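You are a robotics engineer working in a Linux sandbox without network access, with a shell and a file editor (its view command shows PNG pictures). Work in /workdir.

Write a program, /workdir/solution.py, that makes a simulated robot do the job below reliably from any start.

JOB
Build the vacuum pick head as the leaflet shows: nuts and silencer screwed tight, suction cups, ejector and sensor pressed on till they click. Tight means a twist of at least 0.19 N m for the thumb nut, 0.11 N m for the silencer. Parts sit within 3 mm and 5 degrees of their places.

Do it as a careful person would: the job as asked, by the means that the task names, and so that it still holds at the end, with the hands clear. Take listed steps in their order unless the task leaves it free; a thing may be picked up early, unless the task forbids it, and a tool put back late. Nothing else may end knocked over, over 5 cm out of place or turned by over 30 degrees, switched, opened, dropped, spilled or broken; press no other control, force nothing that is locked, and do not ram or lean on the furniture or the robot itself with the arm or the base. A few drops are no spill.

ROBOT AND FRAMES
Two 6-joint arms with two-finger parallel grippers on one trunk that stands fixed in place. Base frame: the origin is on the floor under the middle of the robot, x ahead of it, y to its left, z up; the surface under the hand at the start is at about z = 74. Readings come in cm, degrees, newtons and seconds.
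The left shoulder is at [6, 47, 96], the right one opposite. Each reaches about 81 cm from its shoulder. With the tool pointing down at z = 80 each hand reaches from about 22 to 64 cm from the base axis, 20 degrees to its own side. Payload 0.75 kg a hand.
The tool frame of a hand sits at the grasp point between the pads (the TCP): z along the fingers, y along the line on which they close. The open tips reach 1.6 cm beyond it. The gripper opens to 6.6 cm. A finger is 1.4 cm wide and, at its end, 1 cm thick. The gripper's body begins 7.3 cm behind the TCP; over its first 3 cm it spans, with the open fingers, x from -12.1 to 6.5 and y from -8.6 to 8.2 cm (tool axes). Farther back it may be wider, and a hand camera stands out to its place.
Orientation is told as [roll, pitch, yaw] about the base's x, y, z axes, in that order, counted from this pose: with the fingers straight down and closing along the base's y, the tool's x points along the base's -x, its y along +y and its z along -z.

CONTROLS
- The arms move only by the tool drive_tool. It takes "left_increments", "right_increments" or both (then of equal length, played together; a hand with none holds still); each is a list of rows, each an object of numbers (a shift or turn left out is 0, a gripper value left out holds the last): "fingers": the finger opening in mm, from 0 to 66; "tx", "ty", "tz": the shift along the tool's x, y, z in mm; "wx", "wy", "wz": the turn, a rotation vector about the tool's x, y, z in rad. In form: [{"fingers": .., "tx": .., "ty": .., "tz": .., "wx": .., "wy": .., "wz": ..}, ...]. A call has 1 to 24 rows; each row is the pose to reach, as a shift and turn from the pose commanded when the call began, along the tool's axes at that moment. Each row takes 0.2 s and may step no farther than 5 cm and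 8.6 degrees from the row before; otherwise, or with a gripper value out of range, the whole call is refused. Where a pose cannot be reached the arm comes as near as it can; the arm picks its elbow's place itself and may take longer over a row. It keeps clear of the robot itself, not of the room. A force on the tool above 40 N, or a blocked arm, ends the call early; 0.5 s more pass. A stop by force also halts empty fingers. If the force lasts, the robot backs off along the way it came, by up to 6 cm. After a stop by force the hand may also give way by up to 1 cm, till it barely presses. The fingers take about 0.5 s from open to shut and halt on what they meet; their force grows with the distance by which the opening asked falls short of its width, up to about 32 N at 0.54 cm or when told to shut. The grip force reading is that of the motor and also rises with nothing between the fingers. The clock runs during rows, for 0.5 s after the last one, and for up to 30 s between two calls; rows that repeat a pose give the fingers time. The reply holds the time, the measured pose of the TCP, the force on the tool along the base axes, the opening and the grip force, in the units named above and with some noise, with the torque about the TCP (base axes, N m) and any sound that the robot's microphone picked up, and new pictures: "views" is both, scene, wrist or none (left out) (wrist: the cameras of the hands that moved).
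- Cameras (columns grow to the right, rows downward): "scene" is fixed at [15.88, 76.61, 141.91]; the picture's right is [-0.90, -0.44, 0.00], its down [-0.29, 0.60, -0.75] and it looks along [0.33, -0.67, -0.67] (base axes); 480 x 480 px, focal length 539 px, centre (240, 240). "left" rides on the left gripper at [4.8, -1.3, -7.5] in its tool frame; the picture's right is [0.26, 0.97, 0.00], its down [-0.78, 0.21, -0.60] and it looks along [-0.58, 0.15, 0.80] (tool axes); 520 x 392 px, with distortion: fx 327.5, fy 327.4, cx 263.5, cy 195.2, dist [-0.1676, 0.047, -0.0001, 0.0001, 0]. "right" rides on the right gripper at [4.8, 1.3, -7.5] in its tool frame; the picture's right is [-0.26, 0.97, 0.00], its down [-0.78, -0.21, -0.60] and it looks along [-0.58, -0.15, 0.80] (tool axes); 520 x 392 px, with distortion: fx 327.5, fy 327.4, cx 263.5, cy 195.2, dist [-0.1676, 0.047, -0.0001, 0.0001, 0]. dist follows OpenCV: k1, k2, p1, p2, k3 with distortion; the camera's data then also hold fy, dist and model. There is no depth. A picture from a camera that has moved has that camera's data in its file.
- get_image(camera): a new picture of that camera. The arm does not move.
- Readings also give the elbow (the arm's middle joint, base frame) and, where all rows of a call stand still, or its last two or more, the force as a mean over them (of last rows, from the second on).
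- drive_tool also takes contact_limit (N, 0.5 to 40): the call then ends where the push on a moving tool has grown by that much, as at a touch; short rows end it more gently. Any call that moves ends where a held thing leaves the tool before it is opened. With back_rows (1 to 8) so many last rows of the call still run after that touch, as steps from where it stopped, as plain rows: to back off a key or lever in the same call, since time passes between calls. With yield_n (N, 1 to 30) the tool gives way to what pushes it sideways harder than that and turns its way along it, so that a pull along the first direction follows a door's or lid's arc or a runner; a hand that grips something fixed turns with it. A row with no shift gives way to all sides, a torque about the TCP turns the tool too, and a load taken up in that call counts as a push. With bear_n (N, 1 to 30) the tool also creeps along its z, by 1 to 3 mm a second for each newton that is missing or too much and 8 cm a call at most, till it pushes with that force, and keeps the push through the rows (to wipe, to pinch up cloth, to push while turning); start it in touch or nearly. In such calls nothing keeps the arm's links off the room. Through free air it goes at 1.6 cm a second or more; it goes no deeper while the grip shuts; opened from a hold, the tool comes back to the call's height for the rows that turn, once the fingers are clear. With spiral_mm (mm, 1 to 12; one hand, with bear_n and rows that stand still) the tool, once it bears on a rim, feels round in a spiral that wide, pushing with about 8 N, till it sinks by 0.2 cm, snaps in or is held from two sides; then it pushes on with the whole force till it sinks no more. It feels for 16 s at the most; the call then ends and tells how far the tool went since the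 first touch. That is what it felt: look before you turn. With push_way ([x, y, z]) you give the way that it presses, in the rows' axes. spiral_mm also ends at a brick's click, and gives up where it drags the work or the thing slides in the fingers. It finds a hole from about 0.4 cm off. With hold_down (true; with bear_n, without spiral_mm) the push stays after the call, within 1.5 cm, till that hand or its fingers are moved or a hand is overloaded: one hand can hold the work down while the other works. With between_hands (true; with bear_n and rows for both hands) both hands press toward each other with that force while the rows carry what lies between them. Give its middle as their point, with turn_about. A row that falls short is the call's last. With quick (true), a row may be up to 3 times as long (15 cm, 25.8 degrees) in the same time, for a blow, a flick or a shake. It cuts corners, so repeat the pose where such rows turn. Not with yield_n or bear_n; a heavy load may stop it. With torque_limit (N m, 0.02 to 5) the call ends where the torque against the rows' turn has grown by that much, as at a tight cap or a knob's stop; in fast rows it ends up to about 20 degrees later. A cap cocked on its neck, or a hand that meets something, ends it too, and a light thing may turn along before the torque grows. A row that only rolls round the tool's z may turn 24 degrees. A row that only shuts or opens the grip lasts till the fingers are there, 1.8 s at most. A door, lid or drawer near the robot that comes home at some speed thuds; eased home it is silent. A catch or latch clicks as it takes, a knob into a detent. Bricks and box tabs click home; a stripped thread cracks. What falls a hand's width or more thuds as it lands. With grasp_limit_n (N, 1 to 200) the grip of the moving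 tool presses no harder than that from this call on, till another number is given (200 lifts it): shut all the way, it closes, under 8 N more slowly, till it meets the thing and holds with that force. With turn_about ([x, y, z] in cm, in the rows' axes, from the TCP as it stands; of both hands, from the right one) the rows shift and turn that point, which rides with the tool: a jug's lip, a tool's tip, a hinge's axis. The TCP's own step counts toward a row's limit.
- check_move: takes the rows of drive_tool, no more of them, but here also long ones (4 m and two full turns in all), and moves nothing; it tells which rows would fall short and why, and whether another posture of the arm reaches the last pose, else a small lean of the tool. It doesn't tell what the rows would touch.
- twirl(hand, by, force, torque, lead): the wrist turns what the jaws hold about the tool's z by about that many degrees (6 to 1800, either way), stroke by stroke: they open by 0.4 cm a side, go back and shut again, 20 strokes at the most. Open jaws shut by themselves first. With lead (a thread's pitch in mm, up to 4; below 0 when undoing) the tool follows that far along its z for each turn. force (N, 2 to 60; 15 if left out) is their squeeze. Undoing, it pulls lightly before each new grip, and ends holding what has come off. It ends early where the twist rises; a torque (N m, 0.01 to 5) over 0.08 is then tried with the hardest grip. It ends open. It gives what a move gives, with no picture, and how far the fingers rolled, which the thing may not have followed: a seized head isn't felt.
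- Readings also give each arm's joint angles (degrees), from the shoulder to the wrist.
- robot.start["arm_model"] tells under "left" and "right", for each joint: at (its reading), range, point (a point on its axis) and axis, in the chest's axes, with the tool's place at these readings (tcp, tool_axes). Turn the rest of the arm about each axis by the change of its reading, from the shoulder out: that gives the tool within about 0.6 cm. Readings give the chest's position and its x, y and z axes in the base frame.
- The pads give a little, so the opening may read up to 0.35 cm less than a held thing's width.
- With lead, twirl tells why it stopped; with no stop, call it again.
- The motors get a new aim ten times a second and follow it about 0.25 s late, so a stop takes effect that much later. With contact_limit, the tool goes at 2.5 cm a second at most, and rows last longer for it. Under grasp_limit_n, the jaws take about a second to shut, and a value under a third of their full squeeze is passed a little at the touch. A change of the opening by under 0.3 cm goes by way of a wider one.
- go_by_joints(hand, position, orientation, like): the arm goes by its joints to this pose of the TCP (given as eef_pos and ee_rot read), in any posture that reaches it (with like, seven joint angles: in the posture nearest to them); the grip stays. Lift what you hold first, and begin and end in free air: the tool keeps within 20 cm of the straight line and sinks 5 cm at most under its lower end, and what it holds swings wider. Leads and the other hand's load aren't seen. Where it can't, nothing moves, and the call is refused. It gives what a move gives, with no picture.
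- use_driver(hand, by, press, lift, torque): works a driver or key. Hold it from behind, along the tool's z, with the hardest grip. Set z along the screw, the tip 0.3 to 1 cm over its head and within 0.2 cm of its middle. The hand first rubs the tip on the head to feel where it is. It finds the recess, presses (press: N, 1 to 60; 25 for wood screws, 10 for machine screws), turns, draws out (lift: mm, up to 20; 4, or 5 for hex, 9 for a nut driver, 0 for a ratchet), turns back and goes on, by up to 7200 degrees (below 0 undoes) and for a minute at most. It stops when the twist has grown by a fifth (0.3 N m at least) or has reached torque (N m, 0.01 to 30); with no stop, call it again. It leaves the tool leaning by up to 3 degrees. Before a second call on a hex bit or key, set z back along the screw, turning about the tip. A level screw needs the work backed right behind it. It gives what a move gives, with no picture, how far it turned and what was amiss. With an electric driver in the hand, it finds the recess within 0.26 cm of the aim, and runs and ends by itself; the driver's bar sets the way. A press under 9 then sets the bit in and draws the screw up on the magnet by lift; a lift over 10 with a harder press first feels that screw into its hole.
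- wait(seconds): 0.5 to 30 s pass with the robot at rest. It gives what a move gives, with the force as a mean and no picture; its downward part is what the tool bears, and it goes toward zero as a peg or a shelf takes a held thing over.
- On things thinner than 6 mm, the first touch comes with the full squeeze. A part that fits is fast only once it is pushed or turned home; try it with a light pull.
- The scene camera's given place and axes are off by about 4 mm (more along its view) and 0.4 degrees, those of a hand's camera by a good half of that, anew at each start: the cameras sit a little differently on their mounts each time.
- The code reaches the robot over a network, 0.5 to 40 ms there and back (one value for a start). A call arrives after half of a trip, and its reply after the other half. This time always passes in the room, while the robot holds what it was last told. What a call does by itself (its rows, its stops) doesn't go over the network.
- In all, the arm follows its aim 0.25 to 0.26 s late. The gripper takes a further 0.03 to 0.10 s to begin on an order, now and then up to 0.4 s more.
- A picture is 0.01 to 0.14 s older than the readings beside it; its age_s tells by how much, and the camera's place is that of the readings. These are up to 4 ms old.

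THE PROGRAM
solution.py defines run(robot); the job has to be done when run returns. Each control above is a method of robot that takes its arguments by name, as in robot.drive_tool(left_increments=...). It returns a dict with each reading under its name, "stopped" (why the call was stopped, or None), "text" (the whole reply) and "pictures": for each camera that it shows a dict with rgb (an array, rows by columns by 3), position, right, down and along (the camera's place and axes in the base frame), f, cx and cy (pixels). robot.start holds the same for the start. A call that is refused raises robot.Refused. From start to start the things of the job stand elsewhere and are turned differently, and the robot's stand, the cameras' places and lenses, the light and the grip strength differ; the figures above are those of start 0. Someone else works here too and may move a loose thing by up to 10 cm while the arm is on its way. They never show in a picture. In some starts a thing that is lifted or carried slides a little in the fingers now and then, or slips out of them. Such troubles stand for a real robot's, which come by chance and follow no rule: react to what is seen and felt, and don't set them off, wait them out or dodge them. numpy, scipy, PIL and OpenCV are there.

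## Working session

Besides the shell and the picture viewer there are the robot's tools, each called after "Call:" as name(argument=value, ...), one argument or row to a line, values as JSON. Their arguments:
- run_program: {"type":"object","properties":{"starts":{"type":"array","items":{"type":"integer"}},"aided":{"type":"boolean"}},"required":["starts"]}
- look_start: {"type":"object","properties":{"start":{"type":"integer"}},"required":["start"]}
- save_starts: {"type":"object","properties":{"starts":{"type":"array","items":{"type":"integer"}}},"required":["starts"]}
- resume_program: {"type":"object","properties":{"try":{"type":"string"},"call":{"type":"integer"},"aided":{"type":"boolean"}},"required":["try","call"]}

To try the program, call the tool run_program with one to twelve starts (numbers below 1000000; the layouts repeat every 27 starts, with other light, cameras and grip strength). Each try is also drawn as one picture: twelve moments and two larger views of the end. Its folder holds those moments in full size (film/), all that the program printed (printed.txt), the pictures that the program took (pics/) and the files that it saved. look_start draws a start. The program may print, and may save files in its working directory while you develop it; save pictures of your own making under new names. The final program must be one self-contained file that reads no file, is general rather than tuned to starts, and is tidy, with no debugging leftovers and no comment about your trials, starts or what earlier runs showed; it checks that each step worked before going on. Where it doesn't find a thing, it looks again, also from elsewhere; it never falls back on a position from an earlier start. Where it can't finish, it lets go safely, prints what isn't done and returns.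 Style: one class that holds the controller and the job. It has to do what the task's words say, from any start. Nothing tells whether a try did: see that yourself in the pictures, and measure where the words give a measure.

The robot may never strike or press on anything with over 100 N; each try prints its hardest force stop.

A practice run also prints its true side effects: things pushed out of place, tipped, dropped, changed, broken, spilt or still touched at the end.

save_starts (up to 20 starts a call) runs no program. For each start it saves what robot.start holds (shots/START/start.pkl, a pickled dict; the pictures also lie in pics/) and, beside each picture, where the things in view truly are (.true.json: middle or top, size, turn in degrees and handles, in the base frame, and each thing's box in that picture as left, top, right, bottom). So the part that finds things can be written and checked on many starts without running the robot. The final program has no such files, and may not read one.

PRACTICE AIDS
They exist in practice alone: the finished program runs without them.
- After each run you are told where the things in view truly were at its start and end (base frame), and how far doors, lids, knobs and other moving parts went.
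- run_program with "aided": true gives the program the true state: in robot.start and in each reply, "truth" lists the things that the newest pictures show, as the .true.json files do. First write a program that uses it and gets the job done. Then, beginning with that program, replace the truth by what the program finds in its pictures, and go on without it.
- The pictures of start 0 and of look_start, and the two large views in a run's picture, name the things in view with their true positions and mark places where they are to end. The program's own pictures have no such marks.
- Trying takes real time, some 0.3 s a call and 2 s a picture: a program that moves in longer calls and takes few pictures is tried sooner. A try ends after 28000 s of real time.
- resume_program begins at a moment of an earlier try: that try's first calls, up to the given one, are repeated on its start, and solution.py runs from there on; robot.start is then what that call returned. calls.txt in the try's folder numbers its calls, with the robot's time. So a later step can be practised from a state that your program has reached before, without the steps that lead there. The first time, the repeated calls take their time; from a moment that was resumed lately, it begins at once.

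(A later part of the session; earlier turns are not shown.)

```bash
cd /workdir && ls -la . src && wc -l src/*.py && cat build.sh
```

```text
.:
total 192
drwxr-xr-x 10 agent agent  4096 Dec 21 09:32 .
drwxr-xr-x 22 root  root   4096 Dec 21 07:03 ..
drwxr-xr-x  2 agent agent  4096 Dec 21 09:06 __pycache__
-rw-r--r--  1 agent agent   618 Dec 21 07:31 an1.py
-rw-r--r--  1 agent agent  2204 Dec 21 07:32 an2.py
-rwxr-xr-x  1 agent agent   177 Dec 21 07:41 build.sh
-rw-r--r--  1 agent agent  3048 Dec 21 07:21 exp.py
-rw-r--r--  1 agent agent  3182 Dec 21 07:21 geo.py
-rwxr-xr-x  1 agent agent   162 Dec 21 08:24 last.sh
-rw-r--r--  1 agent agent  4196 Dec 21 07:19 m_body.py
-rw-r--r--  1 agent agent  3222 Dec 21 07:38 m_fing.py
-rw-r--r--  1 agent agent  1361 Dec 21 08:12 maps.py
-rw-r--r--  1 agent agent  1948 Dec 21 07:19 meas.py
-rw-r--r--  1 agent agent  2290 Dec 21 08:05 off.py
drwxr-xr-x  3 agent agent  4096 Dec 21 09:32 old
drwxr-xr-x  2 agent agent  4096 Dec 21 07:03 pics
-rw-r--r--  1 agent agent   408 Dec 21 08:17 pics.py
drwxr-xr-x 53 agent agent  4096 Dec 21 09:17 runs
drwxr-xr-x 32 agent agent  4096 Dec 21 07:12 shots
-rw-r--r--  1 agent agent   708 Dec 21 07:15 show.py
-rw-r--r--  1 agent agent 46429 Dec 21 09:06 solution.py
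drwxr-xr-x  2 agent agent  4096 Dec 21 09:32 src
drwxr-xr-x  3 agent agent  4096 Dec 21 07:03 start0
-rw-r--r--  1 agent agent  1248 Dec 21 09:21 sv.py
-rw-r--r--  1 agent agent  1271 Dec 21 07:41 t1.py
-rw-r--r--  1 agent agent   678 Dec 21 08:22 t2.py
-rw-r--r--  1 agent agent   794 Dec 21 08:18 t3.py
-rw-r--r--  1 agent agent  1136 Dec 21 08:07 t4.py
-rw-r--r--  1 agent agent   893 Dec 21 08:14 t5.py
-rw-r--r--  1 agent agent  1461 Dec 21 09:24 t6.py
-rw-r--r--  1 agent agent   699 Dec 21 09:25 t7.py
-rw-r--r--  1 agent agent  1617 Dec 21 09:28 t8.py
-rw-r--r--  1 agent agent  2316 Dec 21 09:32 t9.py
drwxr-xr-x  2 agent agent  4096 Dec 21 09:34 tmp
-rw-r--r--  1 agent agent  2949 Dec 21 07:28 track.py

src:
total 120
drwxr-xr-x  2 agent agent  4096 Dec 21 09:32 .
drwxr-xr-x 10 agent agent  4096 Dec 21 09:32 ..
-rw-r--r--  1 agent agent  5231 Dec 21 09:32 a_base.py
-rw-r--r--  1 agent agent  7766 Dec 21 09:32 b_vision.py
-rw-r--r--  1 agent agent 15813 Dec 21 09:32 c_parts.py
-rw-r--r--  1 agent agent 11697 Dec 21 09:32 c_scene.py
-rw-r--r--  1 agent agent 20714 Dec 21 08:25 d_ctrl.py
-rw-r--r--  1 agent agent  1702 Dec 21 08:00 x_cal.py
-rw-r--r--  1 agent agent   988 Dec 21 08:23 x_dith.py
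-rw-r--r--  1 agent agent  1582 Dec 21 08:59 x_job.py
-rw-r--r--  1 agent agent  6947 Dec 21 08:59 x_lib.py
-rw-r--r--  1 agent agent  1377 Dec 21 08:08 x_lift.py
-rw-r--r--  1 agent agent   880 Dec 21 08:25 x_stem.py
-rw-r--r--  1 agent agent   972 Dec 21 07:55 x_step.py
-rw-r--r--  1 agent agent  1344 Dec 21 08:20 x_stiff.py
-rw-r--r--  1 agent agent  1210 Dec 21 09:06 x_surv.py
-rw-r--r--  1 agent agent  2429 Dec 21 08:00 z_dev.py
  145 src/a_base.py
  180 src/b_vision.py
  344 src/c_parts.py
  239 src/c_scene.py
  396 src/d_ctrl.py
   29 src/x_cal.py
   12 src/x_dith.py
   21 src/x_job.py
   90 src/x_lib.py
   23 src/x_lift.py
   13 src/x_stem.py
   22 src/x_step.py
   15 src/x_stiff.py
   20 src/x_surv.py
   54 src/z_dev.py
 1603 total
#!/bin/bash
# build.sh parts...   -> solution.py
cd /workdir; out=solution.py; : > $out; for p in "$@"; do cat src/$p.py >> $out; done; python3 -m py_compile $out && wc -l $out
```

```bash
cd /workdir && cat src/a_base.py src/b_vision.py
```

```text
"""Builds the vacuum pick head with two soft arms, guided by their wrist cameras.

Lengths are in cm and angles in radians. Poses are 4 x 4 matrices in the base frame; small
motions are 6-vectors (turn, shift).
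"""
from dataclasses import dataclass, replace
from functools import lru_cache, partial

import cv2
import numpy as np
from scipy.spatial.transform import Rotation

DEG = np.pi / 180
HANDS = ("left", "right")
SIDE = {"left": 1, "right": -1}
TABLE = 74.0
UP = np.array([0.0, 0.0, 1.0])
TOOL_DOWN = np.diag([-1.0, 1.0, -1.0, 1.0])


# ---------------------------------------------------------------------------- rigid motions

def shift(x=0.0, y=0.0, z=0.0):
    pose = np.eye(4)
    pose[:3, 3] = x, y, z
    return pose


def turn(x=0.0, y=0.0, z=0.0):
    """The pose that turns by the rotation vector (x, y, z)."""
    pose = np.eye(4)
    pose[:3, :3] = cv2.Rodrigues(np.array([x, y, z], float))[0]
    return pose


def motion(vector):
    pose = turn(*vector[:3])
    pose[:3, 3] = vector[3:]
    return pose


def vector_of(pose):
    return np.r_[Rotation.from_matrix(pose[:3, :3]).as_rotvec(), pose[:3, 3]]


def inverse(pose):
    result = np.eye(4)
    result[:3, :3] = pose[:3, :3].T
    result[:3, 3] = -pose[:3, :3].T @ pose[:3, 3]
    return result


def carry(pose, points):
    return np.asarray(points, float) @ pose[:3, :3].T + pose[:3, 3]


def adjoint(pose):
    """Maps a small motion in the axes of the pose to the same motion in its parent's axes."""
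    result = np.zeros((6, 6))
    result[:3, :3] = result[3:, 3:] = pose[:3, :3]
    result[3:, :3] = np.cross(pose[:3, 3], pose[:3, :3].T).T
    return result


def norm(vectors):
    return np.linalg.norm(vectors, axis=-1)


def unit(vectors):
    vectors = np.asarray(vectors, float)
    return vectors / np.maximum(norm(vectors), 1e-12)[..., None]


def wrap(angle):
    return (angle + np.pi) % (2 * np.pi) - np.pi


def bearing(vector):
    return np.arctan2(vector[1], vector[0])


def angle_between(a, b):
    return np.arccos(np.clip(np.dot(unit(a), unit(b)), -1, 1))


def swing(a, b):
    """The least turn that takes the direction a to the direction b."""
    return turn(*unit(np.cross(a, b)) * angle_between(a, b))


def flat_pose(x, y, yaw, z=TABLE):
    return shift(x, y, z) @ turn(z=yaw)


def firmness(turns, shifts):
    """The information matrix of a pose known to these standard deviations."""
    return np.diag(1 / np.r_[np.broadcast_to(turns, 3), np.broadcast_to(shifts, 3)] ** 2)


# ---------------------------------------------------------------------------- arm kinematics

UPPER_ARM, FOREARM, HAND_LENGTH, ELBOW_BEND = 30.59, 30.0, 19.98, 11.31 * DEG
FLANGE = turn(y=-np.pi / 2) @ TOOL_DOWN
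JOINT_LOW = np.array([-130, -60, 8, -125, 14, -165]) * DEG
JOINT_HIGH = np.array([130, 68.5, 150, 125, 122, 165]) * DEG
JOINT_STIFFNESS = np.array([210, 460, 400, 60, 100, 60]) / DEG
SMALLEST_TRIM = np.array([0.025, 0.08, 0.08, 0.08, 0.08, 0.2]) * DEG


def arm_chain(shoulder, joints):
    """The tool's pose, and each joint's small motion per radian as a column, in base axes."""
    base = shift(*shoulder) @ turn(z=joints[0])
    elbow = base @ turn(y=joints[1] + ELBOW_BEND) @ shift(z=UPPER_ARM)
    wrist = elbow @ turn(y=joints[2] - ELBOW_BEND - np.pi / 2) @ shift(FOREARM) @ turn(joints[3])
    hand = wrist @ turn(y=joints[4]) @ turn(joints[5])
    links = ((base, 2), (base, 1), (elbow, 1), (wrist, 0), (wrist, 1), (hand, 0))
    axes = np.array([link[:3, column] for link, column in links])
    points = np.array([link[:3, 3] for link, _ in links])
    return hand @ shift(HAND_LENGTH) @ FLANGE, np.c_[axes, np.cross(points, axes)].T


def arm_joints(shoulder, tools):
    """The joints, elbow up and wrist bent down, for one or many tool poses; NaN out of reach."""
    x, y, z = np.moveaxis(tools[..., :3, 3] - HAND_LENGTH * tools[..., :3, 2] - shoulder, -1, 0)
    azimuth, radius = np.arctan2(y, x), np.hypot(x, y)
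    span = np.hypot(radius, z)
    cosine = (UPPER_ARM ** 2 + span ** 2 - FOREARM ** 2) / (2 * UPPER_ARM * span)
    upper = np.arctan2(z, radius) + np.arccos(np.where(cosine < 1, cosine, np.nan))
    lower = np.arctan2(z - UPPER_ARM * np.sin(upper), radius - UPPER_ARM * np.cos(upper))
    ahead = np.stack([np.cos(azimuth) * np.cos(lower), np.sin(azimuth) * np.cos(lower),
                      np.sin(lower)], -1)
    across = np.stack([-np.sin(azimuth), np.cos(azimuth), 0 * azimuth], -1)
    hand = np.stack([ahead, across, np.cross(ahead, across)], -2) @ tools[..., :3, :3]
    hand = hand @ FLANGE[:3, :3].T
    return np.stack([azimuth, np.pi / 2 - upper - ELBOW_BEND, upper + ELBOW_BEND - lower,
                     np.arctan2(hand[..., 1, 0], -hand[..., 2, 0]),
                     np.arccos(np.clip(hand[..., 0, 0], -1, 1)),
                     np.arctan2(hand[..., 0, 1], hand[..., 0, 2])], -1)


def joint_lead(joints, rising):
    """How far a joint's command must lead it, against friction and sag, to keep it moving."""
    radius = UPPER_ARM * np.sin(joints[1] + ELBOW_BEND) + FOREARM * np.sin(joints[1] + joints[2])
    return DEG * np.where(rising, [0.12, -0.1, 0.35, 0.12, 0.15, 0.15],
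                          [-0.12, -0.1 - 0.048 * radius, -0.35, -0.12, -0.15, -0.15])

# ---------------------------------------------------------------------------- pictures

BRIGHTER = np.array([0.58, 0.58, 0.58])
BLUER = np.array([-0.8, 0.0, 0.6])
ANY_STEP = np.zeros(3)


@dataclass
class Shot:
    """A picture with the table's grey scaled to 1, and the state of the arm that took it."""
    rgb: np.ndarray
    lens: tuple
    camera: np.ndarray
    hidden: np.ndarray
    hand: str = None
    joints: np.ndarray = None
    reading: np.ndarray = None
    gap: float = 0.0


@dataclass
class Fit:
    """A model's pose, what the edges tell of it, and what share and number of them match."""
    pose: np.ndarray
    information: np.ndarray
    share: float = 0.0
    count: int = 0


def project(lens, points):
    """Pixels of points given in the camera's axes; far off the picture for those out of view."""
    fx, fy, cx, cy, k1, k2 = lens
    plane = points[..., :2] / np.maximum(points[..., 2:], 0.2)
    square = np.minimum((plane ** 2).sum(-1, keepdims=True), 2.0)
    return plane * (1 + k1 * square + k2 * square ** 2) * (fx, fy) + (cx, cy)


def sight_lines(lens, pixels):
    fx, fy, cx, cy, k1, k2 = lens
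    plane = bent = (np.asarray(pixels, float) - (cx, cy)) / (fx, fy)
    for _ in range(10):
        square = (plane ** 2).sum(-1, keepdims=True)
        plane = bent / (1 + k1 * square + k2 * square ** 2)
    return np.concatenate([plane, np.ones_like(plane[..., :1])], -1)


def pixels_of(shot, points):
    return project(shot.lens, carry(inverse(shot.camera), points))


def on_level(shot, pixels, z):
    """Where the lines of sight through these pixels meet the level z."""
    lines = sight_lines(shot.lens, pixels) @ shot.camera[:3, :3].T
    eye = shot.camera[:3, 3]
    return eye + lines * (z - eye[2]) / np.minimum(lines[..., 2:], -1e-3)


def sample(image, pixels, outside=0.0):
    """The image's values at an (n, m, 2) array of pixels."""
    return cv2.remap(image, pixels.astype(np.float32), None, cv2.INTER_LINEAR,
                     borderMode=cv2.BORDER_CONSTANT, borderValue=(outside,) * 3)


def paint_hull(mask, pixels, value=1):
    corners = np.clip(pixels * 8, -2e4, 2e4).astype(np.int32)
    cv2.fillConvexPoly(mask, cv2.convexHull(corners), value, shift=3)


def grown(mask, pixels):
    return cv2.dilate(mask, np.ones((2 * pixels + 1,) * 2, np.uint8))


def top_view(shot, low, high, z, step):
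    """The picture redrawn as a map of the level z, indexed [x, y], and where it is known."""
    x, y = np.meshgrid(np.arange(low[0], high[0], step), np.arange(low[1], high[1], step),
                       indexing="ij")
    pixels = pixels_of(shot, np.stack([x, y, np.full_like(x, z)], -1))
    return sample(shot.rgb, pixels), sample(shot.hidden, pixels, 1) == 0


def trace_edges(shot, seen, tangents, steps, reach):
    """Looks for the picture's edge across each model edge, within reach pixels.

    Going to the left of its tangent, as seen by the camera, an edge must show the given step in
    colour. Returns the pixels found, the normals, which were in view and which were found.
    """
    pixels = project(shot.lens, seen)
    along = unit(project(shot.lens, seen + 0.01 * tangents) - pixels)
    normals = np.c_[along[:, 1], -along[:, 0]]
    pitch = max(0.5, reach / 12)
    offsets = np.arange(-round(reach / pitch) - 3, round(reach / pitch) + 4) * pitch
    track = pixels[:, None] + offsets[:, None] * normals[:, None]
    colours = sum(sample(shot.rgb, track + side * along[:, None]) for side in (-1, 0, 1)) / 3
    covered = sample(shot.hidden, track, 1) > 0
    change = colours[:, 4:] - colours[:, :-4]
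    strength = norm(change)
    wrong = np.einsum("nsc,nc->ns", change, steps) < 0.15 * strength * norm(steps)[:, None]
    middle = strength[:, 1:-1]
    peak = (middle >= strength[:, :-2]) & (middle > strength[:, 2:]) & (middle > 0.035)
    peak &= ~(wrong[:, 1:-1] | covered[:, 1:-5] | covered[:, 5:-1])
    merit = peak * np.sqrt(middle) * np.exp(-0.7 * (offsets[3:-3] / reach) ** 2)
    best, rows = merit.argmax(1), np.arange(len(seen))
    before, at, after = (strength[rows, best + i] for i in range(3))
    fine = 0.5 * (before - after) / np.minimum(before - 2 * at + after, -1e-9)
    found = pixels + (offsets[best + 3] + pitch * fine)[:, None] * normals
    centre = len(offsets) // 2
    in_view = ~covered[:, centre - 2:centre + 3].any(1) & (seen[:, 2] > 1)
    return found, normals, in_view, in_view & peak[rows, best]


def match_edges(shot, edges_of, pose, reach):
    """The model points that have a picture edge near them, those edges, and how many are in view."""
    local = inverse(shot.camera) @ pose
    points, tangents, steps = edges_of(shot, pose)
    if not len(points):
        return points, points[:, :2], points[:, :2], 0
    found, normals, in_view, good = trace_edges(
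        shot, carry(local, points), tangents @ local[:3, :3].T, steps, reach)
    return points[good], found[good], normals[good], in_view.sum()


def fit_model(shots, edges_of, guess, prior, reaches, anchor=None):
    """Moves a model till its edges lie on those of the pictures.

    edges_of(shot, pose) gives the points, tangents and colour steps of the edges that a shot
    would show; prior is the information that ties the pose to the anchor, or else to the guess.
    """
    anchor = guess if anchor is None else anchor
    fit = Fit(guess, np.zeros((6, 6)))
    for reach in reaches:
        matches = [match_edges(shot, edges_of, fit.pose, reach) for shot in shots]
        scale = max(0.4, reach / 4)
        for _ in range(3):
            fit.information, counts = np.zeros((6, 6)), []
            pull = -prior @ vector_of(inverse(anchor) @ fit.pose)
            for shot, (points, found, normals, _) in zip(shots, matches):
                local = inverse(shot.camera) @ fit.pose
                seen = carry(local, points)
                pixels = project(shot.lens, seen)
                misses = ((found - pixels) * normals).sum(1)
                nudged = project(shot.lens, seen + 1e-3 * local[:3, :3].T[:, None])
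                slopes = ((nudged - pixels) * normals).sum(2).T / 1e-3
                slopes = np.c_[np.cross(points, slopes), slopes]
                weights = 1 / (scale ** 2 + misses ** 2)
                fit.information += slopes.T @ (slopes * weights[:, None])
                pull += slopes.T @ (weights * misses)
                counts.append(int((np.abs(misses) < 0.5 + 0.2 * reach).sum()))
            fit.pose = fit.pose @ motion(np.linalg.solve(fit.information + prior, pull))
        fit.count = sum(counts)
        fit.share = np.mean([count / max(match[3], 20) for count, match in zip(counts, matches)])
    return fit


def line_edge(start, end, step, spacing=0.5):
    start, end = np.asarray(start, float), np.asarray(end, float)
    count = max(2, int(norm(end - start) / spacing))
    points = start + (end - start) * (np.arange(count)[:, None] + 1) / (count + 1)
    return points, np.tile(unit(end - start), (count, 1)), np.tile(step, (count, 1))


def circle_edge(centre, radius, step, count=20):
    """A level circle; step is the change of colour into it, seen from above."""
    angles = np.arange(count) * 2 * np.pi / count
    spokes = np.c_[np.cos(angles), np.sin(angles), np.zeros(count)]
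    return np.add(centre, radius * spokes), np.cross(UP, spokes), np.tile(step, (count, 1))


def rectangle_edges(low, high, z, step, spacing=0.5):
    corners = [(low[0], low[1], z), (high[0], low[1], z), (high[0], high[1], z),
               (low[0], high[1], z)]
    return [line_edge(corners[i - 1], corners[i], step, spacing) for i in range(4)]


def joined(edges):
    return tuple(np.concatenate(column) for column in zip(*edges))


def chosen(edges, which):
    return tuple(column[which] for column in edges)
```

```bash
cd /workdir && cat src/c_parts.py
```

```text
# ---------------------------------------------------------------------------- shapes

@dataclass(frozen=True, eq=False)
class Solid:
    """A box, or a cylinder about its z."""
    pose: np.ndarray
    half: np.ndarray
    is_round: bool = False


@dataclass(frozen=True, eq=False)
class Kind:
    """A sort of thing. Its frame lies at the middle of its underside, z up as it is mounted.

    solids are the room it takes. Its outline is that of a profile of (radius, z) corners turned
    about z, or of boxes, and shows the tint above the height plug. Marks are dark spots on its
    top and underside. A grip is (x, y, z, turn about z, width); symmetry is the number of turns
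    about z that leave it the same.
    """
    name: str
    solids: tuple
    profile: tuple = ()
    boxes: tuple = ()
    tint: tuple = (0.0, 0.0, 0.0)
    plug: float = 0.0
    top_marks: tuple = ()
    under_marks: tuple = ()
    grips: tuple = ()
    symmetry: int = 24
    most_lean: float = 180.0


@dataclass(eq=False)
class Thing:
    kind: Kind
    pose: np.ndarray
    merit: float = 1.0


@dataclass(frozen=True, eq=False)
class Seat:
    """A part's place on the body, how far above it the part enters, and how it is made fast."""
    kind: Kind
    pose: np.ndarray
    travel: float
    clicks: bool = False
    twist: float = 0.0


def block(low, high):
    return Solid(shift(*np.add(low, high) / 2), np.subtract(high, low) / 2)


def post(x, y, radius, top):
    return Solid(shift(x, y, top / 2), np.array([radius, radius, top / 2]), True)


def turned(name, profile, grip, width, **more):
    radius, height = np.max(profile, 0)
    return Kind(name, (post(0, 0, radius, height),), profile, grips=((0, 0, grip, 0, width),),
                **more)


def hole(x, y, z, radius, count=20):
    return circle_edge((x, y, z), radius, -BRIGHTER, count)


PLATE = ((-14.5, -5.65, 0.0), (14.5, 5.65, 0.6))
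BAR = ((-14.0, -4.6, 0.6), (14.0, -1.0, 2.6))
BLOCK = ((-7.5, 1.6, 0.6), (7.5, 5.0, 2.45))
BAR_Y, BLOCK_Y, WASHER_TOP, STUD_TOP = -2.8, 3.3, 2.93, 4.8
PORT_XS, STUD_XS = (-7.5, -2.5, 2.5, 7.5), (-12.4, 12.4)
EJECTOR_X, SENSOR_X = -5.5, 5.5
HOUSING = ((-1.36, -1.06, 0.92), (1.36, 1.06, 3.26))
STRIP_BOX = ((-13.7, -1.4, 0.0), (13.7, 1.4, 0.8))
STEM_TRAY = ((-9.8, -5.5, 0.0), (9.8, 5.5, 0.6))
FITTING_TRAY = ((-8.5, -5.5, 0.0), (8.5, 5.5, 0.6))
REST_BOXES = (((-4.4, -2.0, 0.0), (4.4, 2.0, 0.3)), ((-5.6, -2.8, 0.0), (-4.4, 2.8, 1.2)),
              ((4.4, -2.8, 0.0), (5.6, 2.8, 1.2)))

BODY = Kind("body", (block(*PLATE), block(*BAR), block(*BLOCK),
                     *(post(x, BAR_Y, 0.35, STUD_TOP) for x in STUD_XS)),
            grips=tuple((x, BAR_Y, 1.8, face, 3.6) for x in (-10, -5, 0, 5, 10) for face in (0, 180)),
            symmetry=1, most_lean=35)
STEM = turned("stem", ((0.55, 0), (0.55, 1.2), (0.95, 1.2), (0.95, 1.45), (0.6, 1.45), (0.6, 4.2),
                       (0.25, 4.55), (0.25, 5.1), (0.15, 5.2)), 3.2, 1.2, tint=(0.55, 0.25, -0.8))
CUP = turned("cup", ((0.75, 0), (0.75, 0.7), (1.08, 1.0), (1.08, 1.2), (0.85, 1.4), (1.15, 1.8),
                     (1.15, 1.9)), 1.4, 2.3, tint=(-0.65, 0.75, -0.1),
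             under_marks=(hole(0, 0, 0, 0.3),))
NUT = turned("nut", ((0.6, 0), (0.6, 0.4), (1.27, 0.4), (1.27, 1.5)), 0.95, 2.5,
             top_marks=(hole(0, 0, 1.5, 0.32, 30),), under_marks=(hole(0, 0, 0, 0.32, 30),))
SILENCER = turned("silencer", ((0.45, 0), (0.45, 0.7), (1.25, 0.7), (1.25, 4.25), (1.05, 4.5)),
                  3.0, 2.5)
EJECTOR = turned("ejector", ((0.55, 0), (0.55, 1.35), (0.95, 1.35), (0.95, 3.05), (0.83, 3.2)),
                 2.4, 1.9, tint=(0.8, -0.25, -0.55), plug=1.35)
SENSOR = Kind("sensor", (block((-1.4, -1.1, 0), (1.4, 1.1, 3.3)),),
              boxes=(HOUSING, ((-0.68, -0.48, 0), (0.68, 0.48, 0.92))), tint=(0.5, 0.3, -0.8),
              plug=0.92, top_marks=tuple(rectangle_edges((-1.05, -0.78), (1.05, 0.78), 3.3,
                                                         -BRIGHTER, 0.15)),
              grips=((0, 0, 2.3, 0, 2.2), (0, 0, 2.3, 90, 2.8)), symmetry=2)
STRIP = Kind("strip", (block(*STRIP_BOX),), boxes=(STRIP_BOX,),
             top_marks=tuple(hole(x, 0, 0.8, 0.7 if x in PORT_XS else 0.37, 16)
                             for x in PORT_XS + STUD_XS),
             grips=((0, 0, 0.5, 0, 2.8),), symmetry=2, most_lean=35)
STEM_STAND = Kind("stem stand", (block(*STEM_TRAY), *(post(x, 3, 1.05, 1.9) for x in PORT_XS),
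                                 *(post(x, -3, 0.3, 1.4) for x in PORT_XS)),
                  boxes=(STEM_TRAY,), tint=-BRIGHTER,
                  top_marks=tuple(hole(x, 3, 1.9, 0.62) for x in PORT_XS))
FITTING_STAND = Kind("fitting stand", (block(*FITTING_TRAY), post(-5.7, 3, 1.05, 2.1),
                                       post(0, 3, 0.95, 1.6), block((4.4, 1.9, 0), (7, 4.1, 1.7)),
                                       *(post(x, -3, 0.3, 1.4) for x in (-2.9, 2.9))),
                     boxes=(FITTING_TRAY,), tint=-BRIGHTER,
                     top_marks=(hole(-5.7, 3, 2.1, 0.65), hole(0, 3, 1.5, 0.5),
                                hole(5.7, 3, 1.6, 0.6)))
STRIP_REST = Kind("strip rest", tuple(block(*box) for box in REST_BOXES), boxes=REST_BOXES,
                  tint=-BRIGHTER)
BOARD = turn(-28 * DEG) @ shift(0, 4, 15)
LEAFLET = Kind("leaflet", (Solid(BOARD, np.array([21.3, 4.0, 15.3])),))
UNSEEN = Kind("unseen", (block((-50, -70, 0), (30, 70, 9)), Solid(BOARD, np.array([70, 4.0, 15.3]))))

SEATS = (*(Seat(STEM, shift(x, BAR_Y, 1.4), 1.2) for x in PORT_XS),
         Seat(STRIP, shift(0, BAR_Y, WASHER_TOP), 3.67),
         *(Seat(NUT, shift(x, BAR_Y, 3.73), 1.07, twist=0.19) for x in STUD_XS),
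         Seat(SILENCER, shift(0, BLOCK_Y, 1.75), 0.7, twist=0.11),
         Seat(EJECTOR, shift(EJECTOR_X, BLOCK_Y, 1.1), 1.35, clicks=True),
         Seat(SENSOR, shift(SENSOR_X, BLOCK_Y, 1.55), 0.9, clicks=True),
         *(Seat(CUP, shift(x, BAR_Y, 6.05), 0.55, clicks=True) for x in PORT_XS))


def corners_of(solid):
    count = 12 if solid.is_round else 4
    angles = (np.arange(count) + 0.5) * 2 * np.pi / count
    ring = np.c_[np.cos(angles), np.sin(angles)] / np.cos(np.pi / count)
    return carry(solid.pose, np.array([(x, y, z) for x, y in ring for z in (-1, 1)]) * solid.half)


def middle_of(thing):
    return (thing.pose @ thing.kind.solids[0].pose)[:3, 3]


def distance_to(solid, pose, points):
    """How far the points lie outside a solid of a thing that has this pose."""
    local = np.abs(carry(inverse(pose @ solid.pose), points))
    if solid.is_round:
        excess = np.stack([norm(local[..., :2]), local[..., 2]], -1) - solid.half[1:]
    else:
        excess = local - solid.half
    return norm(np.maximum(excess, 0)) + np.minimum(excess.max(-1), 0)


def room_at(things, points):
    """How far each point is from the nearest of the things."""
    room = np.full(np.shape(points)[:-1], 99.0)
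    for thing in things:
        for solid in thing.kind.solids:
            room = np.minimum(room, distance_to(solid, thing.pose, points))
    return room


def silhouettes(shot, things):
    mask = np.zeros_like(shot.hidden)
    for thing in things:
        for solid in thing.kind.solids:
            corners = carry(inverse(shot.camera) @ thing.pose, corners_of(solid))
            if not solid.is_round:
                corners = np.linspace(corners[:, None], corners[None], 7).reshape(-1, 3)
            ahead = corners[corners[:, 2] > 0.5 * norm(corners[:, :2])]
            if len(ahead) > 2:
                paint_hull(mask, project(shot.lens, ahead))
    return mask


def masked(shot, things, margin=1):
    """The shot with these things hidden too."""
    return replace(shot, hidden=shot.hidden | grown(silhouettes(shot, things), margin))


# ---------------------------------------------------------------------------- edges of shapes

def eye_of(shot, pose):
    return (inverse(pose) @ shot.camera)[:3, 3]


def behind_box(eye, points, box):
    """Which points the box hides from the eye."""
    rays = eye - points + 1e-9
    a, b = (np.add(box[0], 0.04) - points) / rays, (np.add(box[1], -0.04) - points) / rays
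    leave = np.maximum(a, b).min(1)
    return (np.minimum(a, b).max(1) < leave) & (leave > 0)


@lru_cache
def rings_of(kind):
    return joined([circle_edge((0, 0, z), radius, kind.tint, int(12 + 30 * radius))
                   for radius, z in kind.profile])


def turned_outline(kind, eye):
    """The outline of a part that is round about its z, as seen from the eye."""
    radii, heights = np.array(kind.profile).T
    edges = [rings_of(kind)]
    for (r0, z0), (r1, z1) in zip(kind.profile, kind.profile[1:]):
        apart = r0 + (r1 - r0) * (eye[2] - z0) / max(z1 - z0, 1e-9)
        if z1 > z0 + 0.2 and abs(apart) < norm(eye[:2]):
            for side in (1, -1):
                spoke = turn(z=bearing(eye) + side * np.arccos(apart / norm(eye[:2])))[:3, 0]
                edges.append(line_edge(r0 * spoke + z0 * UP, r1 * spoke + z1 * UP, kind.tint, 0.15))
    points, tangents, steps = joined(edges)
    sight = unit(eye - points) + 1e-9
    left = unit(np.cross(sight, tangents))
    inward = np.where((left * points)[:, :2].sum(1) < 0, 1, -1)[:, None]
    beside = points - 0.025 * inward * left
    nearest = -(beside * sight)[:, :2].sum(1) / norm(sight[:, :2]) ** 2
    along = np.c_[(heights - beside[:, 2:]) / sight[:, 2:], nearest]
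    rays = beside[:, None] + along[..., None] * sight[:, None]
    widths = np.c_[np.tile(radii, (len(rays), 1)), np.interp(rays[:, -1, 2], heights, radii, 0, 0)]
    return chosen((points, tangents * inward, steps), (norm(rays[..., :2]) > widths).all(1))


def box_outline(box, eye, step):
    """The edges of a box that lie between a face turned to the eye and one turned away."""
    box, edges = np.array(box), []
    spacing = np.clip(np.ptp(box, axis=0).max() / 20, 0.15, 0.5)
    facing = np.array([eye < box[0], eye > box[1]])
    for axis in range(3):
        a, b = (axis + 1) % 3, (axis + 2) % 3
        for i, j in ((0, 0), (0, 1), (1, 0), (1, 1)):
            if facing[i, a] != facing[j, b]:
                ends = box.copy()
                ends[:, a], ends[:, b] = box[i, a], box[j, b]
                inward = np.cross(eye - ends[0], ends[1] - ends[0]) @ (box.mean(0) - ends[0])
                edges.append(line_edge(*ends[::1 if inward > 0 else -1], step, spacing))
    return edges


def edges_of_kind(kind, shot, pose):
    """All that the shot would show of the edges of a thing in this pose."""
    eye = eye_of(shot, pose)
    edges = [turned_outline(kind, eye)] if kind.profile else [hole(0, 0, 0, 0, 0)]
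    for box in kind.boxes:
        edges += box_outline(box, eye, kind.tint)
    points, tangents, steps = joined(edges)
    edges = [(points, tangents, steps * (points[:, 2:] >= kind.plug))]
    for marks, side in ((kind.top_marks, 1), (kind.under_marks, -1)):
        edges += [(points, side * tangents, steps) for points, tangents, steps in marks
                  if side * unit(eye - points[0])[2] > 0.3]
    edges = joined(edges)
    for box in kind.boxes:
        edges = chosen(edges, ~behind_box(eye, edges[0], box))
    return edges


@lru_cache
def body_edge_sets():
    """The edges along the top and the foot of bar and block, and those of the holes."""
    tops = (rectangle_edges(*BAR, BAR[1][2], BLUER)
            + rectangle_edges(*BLOCK, BLOCK[1][2], -BRIGHTER))
    feet = (rectangle_edges(*BAR, BAR[0][2], BLUER)
            + rectangle_edges(*BLOCK, BLOCK[0][2], -BRIGHTER))
    holes = [hole(x, BAR_Y, BAR[1][2], 0.63) for x in PORT_XS]
    holes += [circle_edge((x, BAR_Y, WASHER_TOP), 0.8, ANY_STEP) for x in STUD_XS]
    holes += [hole(EJECTOR_X, BLOCK_Y, BLOCK[1][2], 0.65), hole(0, BLOCK_Y, BLOCK[1][2], 0.515)]
    return joined(tops), joined(feet), joined(holes)


def body_edges(shot, pose, details=True):
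    """The body's outline in a shot; with details also its inner edges and holes."""
    eye = eye_of(shot, pose)
    tops, feet, holes = body_edge_sets()
    facing = (np.cross(tops[1], UP) * (eye - tops[0])).sum(1) > 0
    sets = [chosen(tops, ~facing), chosen(feet, facing)]
    if details:
        sets += [holes, chosen((tops[0], tops[1], 0 * tops[2]), facing)]
    edges = joined(sets)
    return chosen(edges, ~behind_box(eye, edges[0], BAR) & ~behind_box(eye, edges[0], BLOCK))


def fit_thing(shots, kind, guess, prior, reaches, anchor=None):
    edges_of = body_edges if kind is BODY else partial(edges_of_kind, kind)
    return fit_model(shots, edges_of, guess, prior, reaches, anchor)


# ---------------------------------------------------------------------------- the gripper

FINGER_OUTLINE = (((1.539, 1.779, -2.0), (0.812, 0.213, 1.627)),
                  ((0.526, -0.007, 1.627), (-0.158, -0.013, 1.62)),
                  ((-0.158, -0.013, 1.62), (-2.206, 0.559, -4.0)))
FINGER_BLADE = np.array([(0.82, 0, 1.63), (0.82, 0.21, 1.63), (-0.16, 0, 1.63),
                         (-0.16, 0.2, 1.63), (1.95, 2.65, -4.0), (2.2, 0.2, -4.3),
                         (-3.2, 0.8, -6.7), (-3.2, 2.6, -6.7), (1.0, 2.6, -6.7)])
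FINGER_KNUCKLE = np.array([(1.65 + 1.15 * np.cos(a), y, -4.9 + 1.15 * np.sin(a))
                           for a in np.arange(12) * np.pi / 6 for y in (0.45, 2.7)]
                          + [(x, y, -7.0) for x in (0.0, 2.2) for y in (0.6, 2.7)])
# Rows of z, lowest x, highest x and thickness.
FINGER_SECTIONS = np.array([(-7.3, -3.2, 2.4, 2.7), (-5.8, -2.9, 2.8, 2.7), (-4.5, -2.4, 2.8, 2.7),
                            (-3.2, -1.9, 1.9, 2.3), (-2.0, -1.5, 1.6, 1.8), (-1.0, -1.1, 1.35, 1.4),
                            (-0.2, -0.8, 1.2, 1.1), (0.5, -0.55, 1.05, 0.85),
                            (1.1, -0.35, 0.95, 0.65), (1.62, -0.2, 0.85, 0.5)])
# Rows of x, y, z and radius: rail, camera, counterweight and wrist.
PALM_BALLS = np.array([(x, y, -8.7, 1.5) for x in (-1.0, 1.0) for y in np.linspace(-7.2, 7.2, 9)]
                      + [(5.3, y, -8.3, 1.4) for y in (-1.3, 0.0, 1.3)]
                      + [(x, y, -11.7, 2.3) for x in (-10.0, -7.0, -4.0) for y in (-0.8, 0.8)]
                      + [(-1.0, 0.0, z, 4.3) for z in (-13.0, -17.0, -21.0)])


def on_finger(points, gap, side):
    return np.add(points, (0, gap / 2, 0)) * (1, side, 1)


def finger_edges(shot, _):
    return joined([line_edge(*on_finger(ends, shot.gap, side)[::side], -BRIGHTER, 0.2)
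                   for side in (1, -1) for ends in FINGER_OUTLINE])


def finger_mask(lens, shape, mount, gap, margin):
    mask = np.zeros(shape, np.uint8)
    for side in (1, -1):
        for piece in (FINGER_BLADE, FINGER_KNUCKLE):
            corners = carry(inverse(mount), on_finger(piece, gap, side))
            between = np.linspace(corners[:, None], corners[None], 5).reshape(-1, 3)
            paint_hull(mask, project(lens, between))
    return grown(mask, margin)


def edges_past_fingers(kind, shot, pose):
    """The edges of a part between the fingers that these do not hide, all in the tool's axes."""
    edges = edges_of_kind(kind, shot, pose)
    points = carry(pose, edges[0])
    x, y, z = np.linspace(points, shot.camera[:3, 3], 40)[1:30].T
    low, high, thick = (np.interp(z, FINGER_SECTIONS[:, 0], column)
                        for column in FINGER_SECTIONS.T[1:])
    depth = np.abs(y) - shot.gap / 2
    inside = (z < 1.7) & (x > low) & (x < high + 0.05) & (depth > -0.03) & (depth < thick)
    return chosen(edges, ~inside.any(1))


def finger_points(narrow, wide):
    """Points round the room that the fingers take between these two openings."""
    return np.array([(x, side * y, z) for z, low, high, thick in FINGER_SECTIONS
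                     for x in np.linspace(low, high, 2 + int((high - low) / 1.1))
                     for y in (narrow / 2, (narrow + wide) / 4 + thick / 2, wide / 2 + thick)
                     for side in (1, -1)])
```

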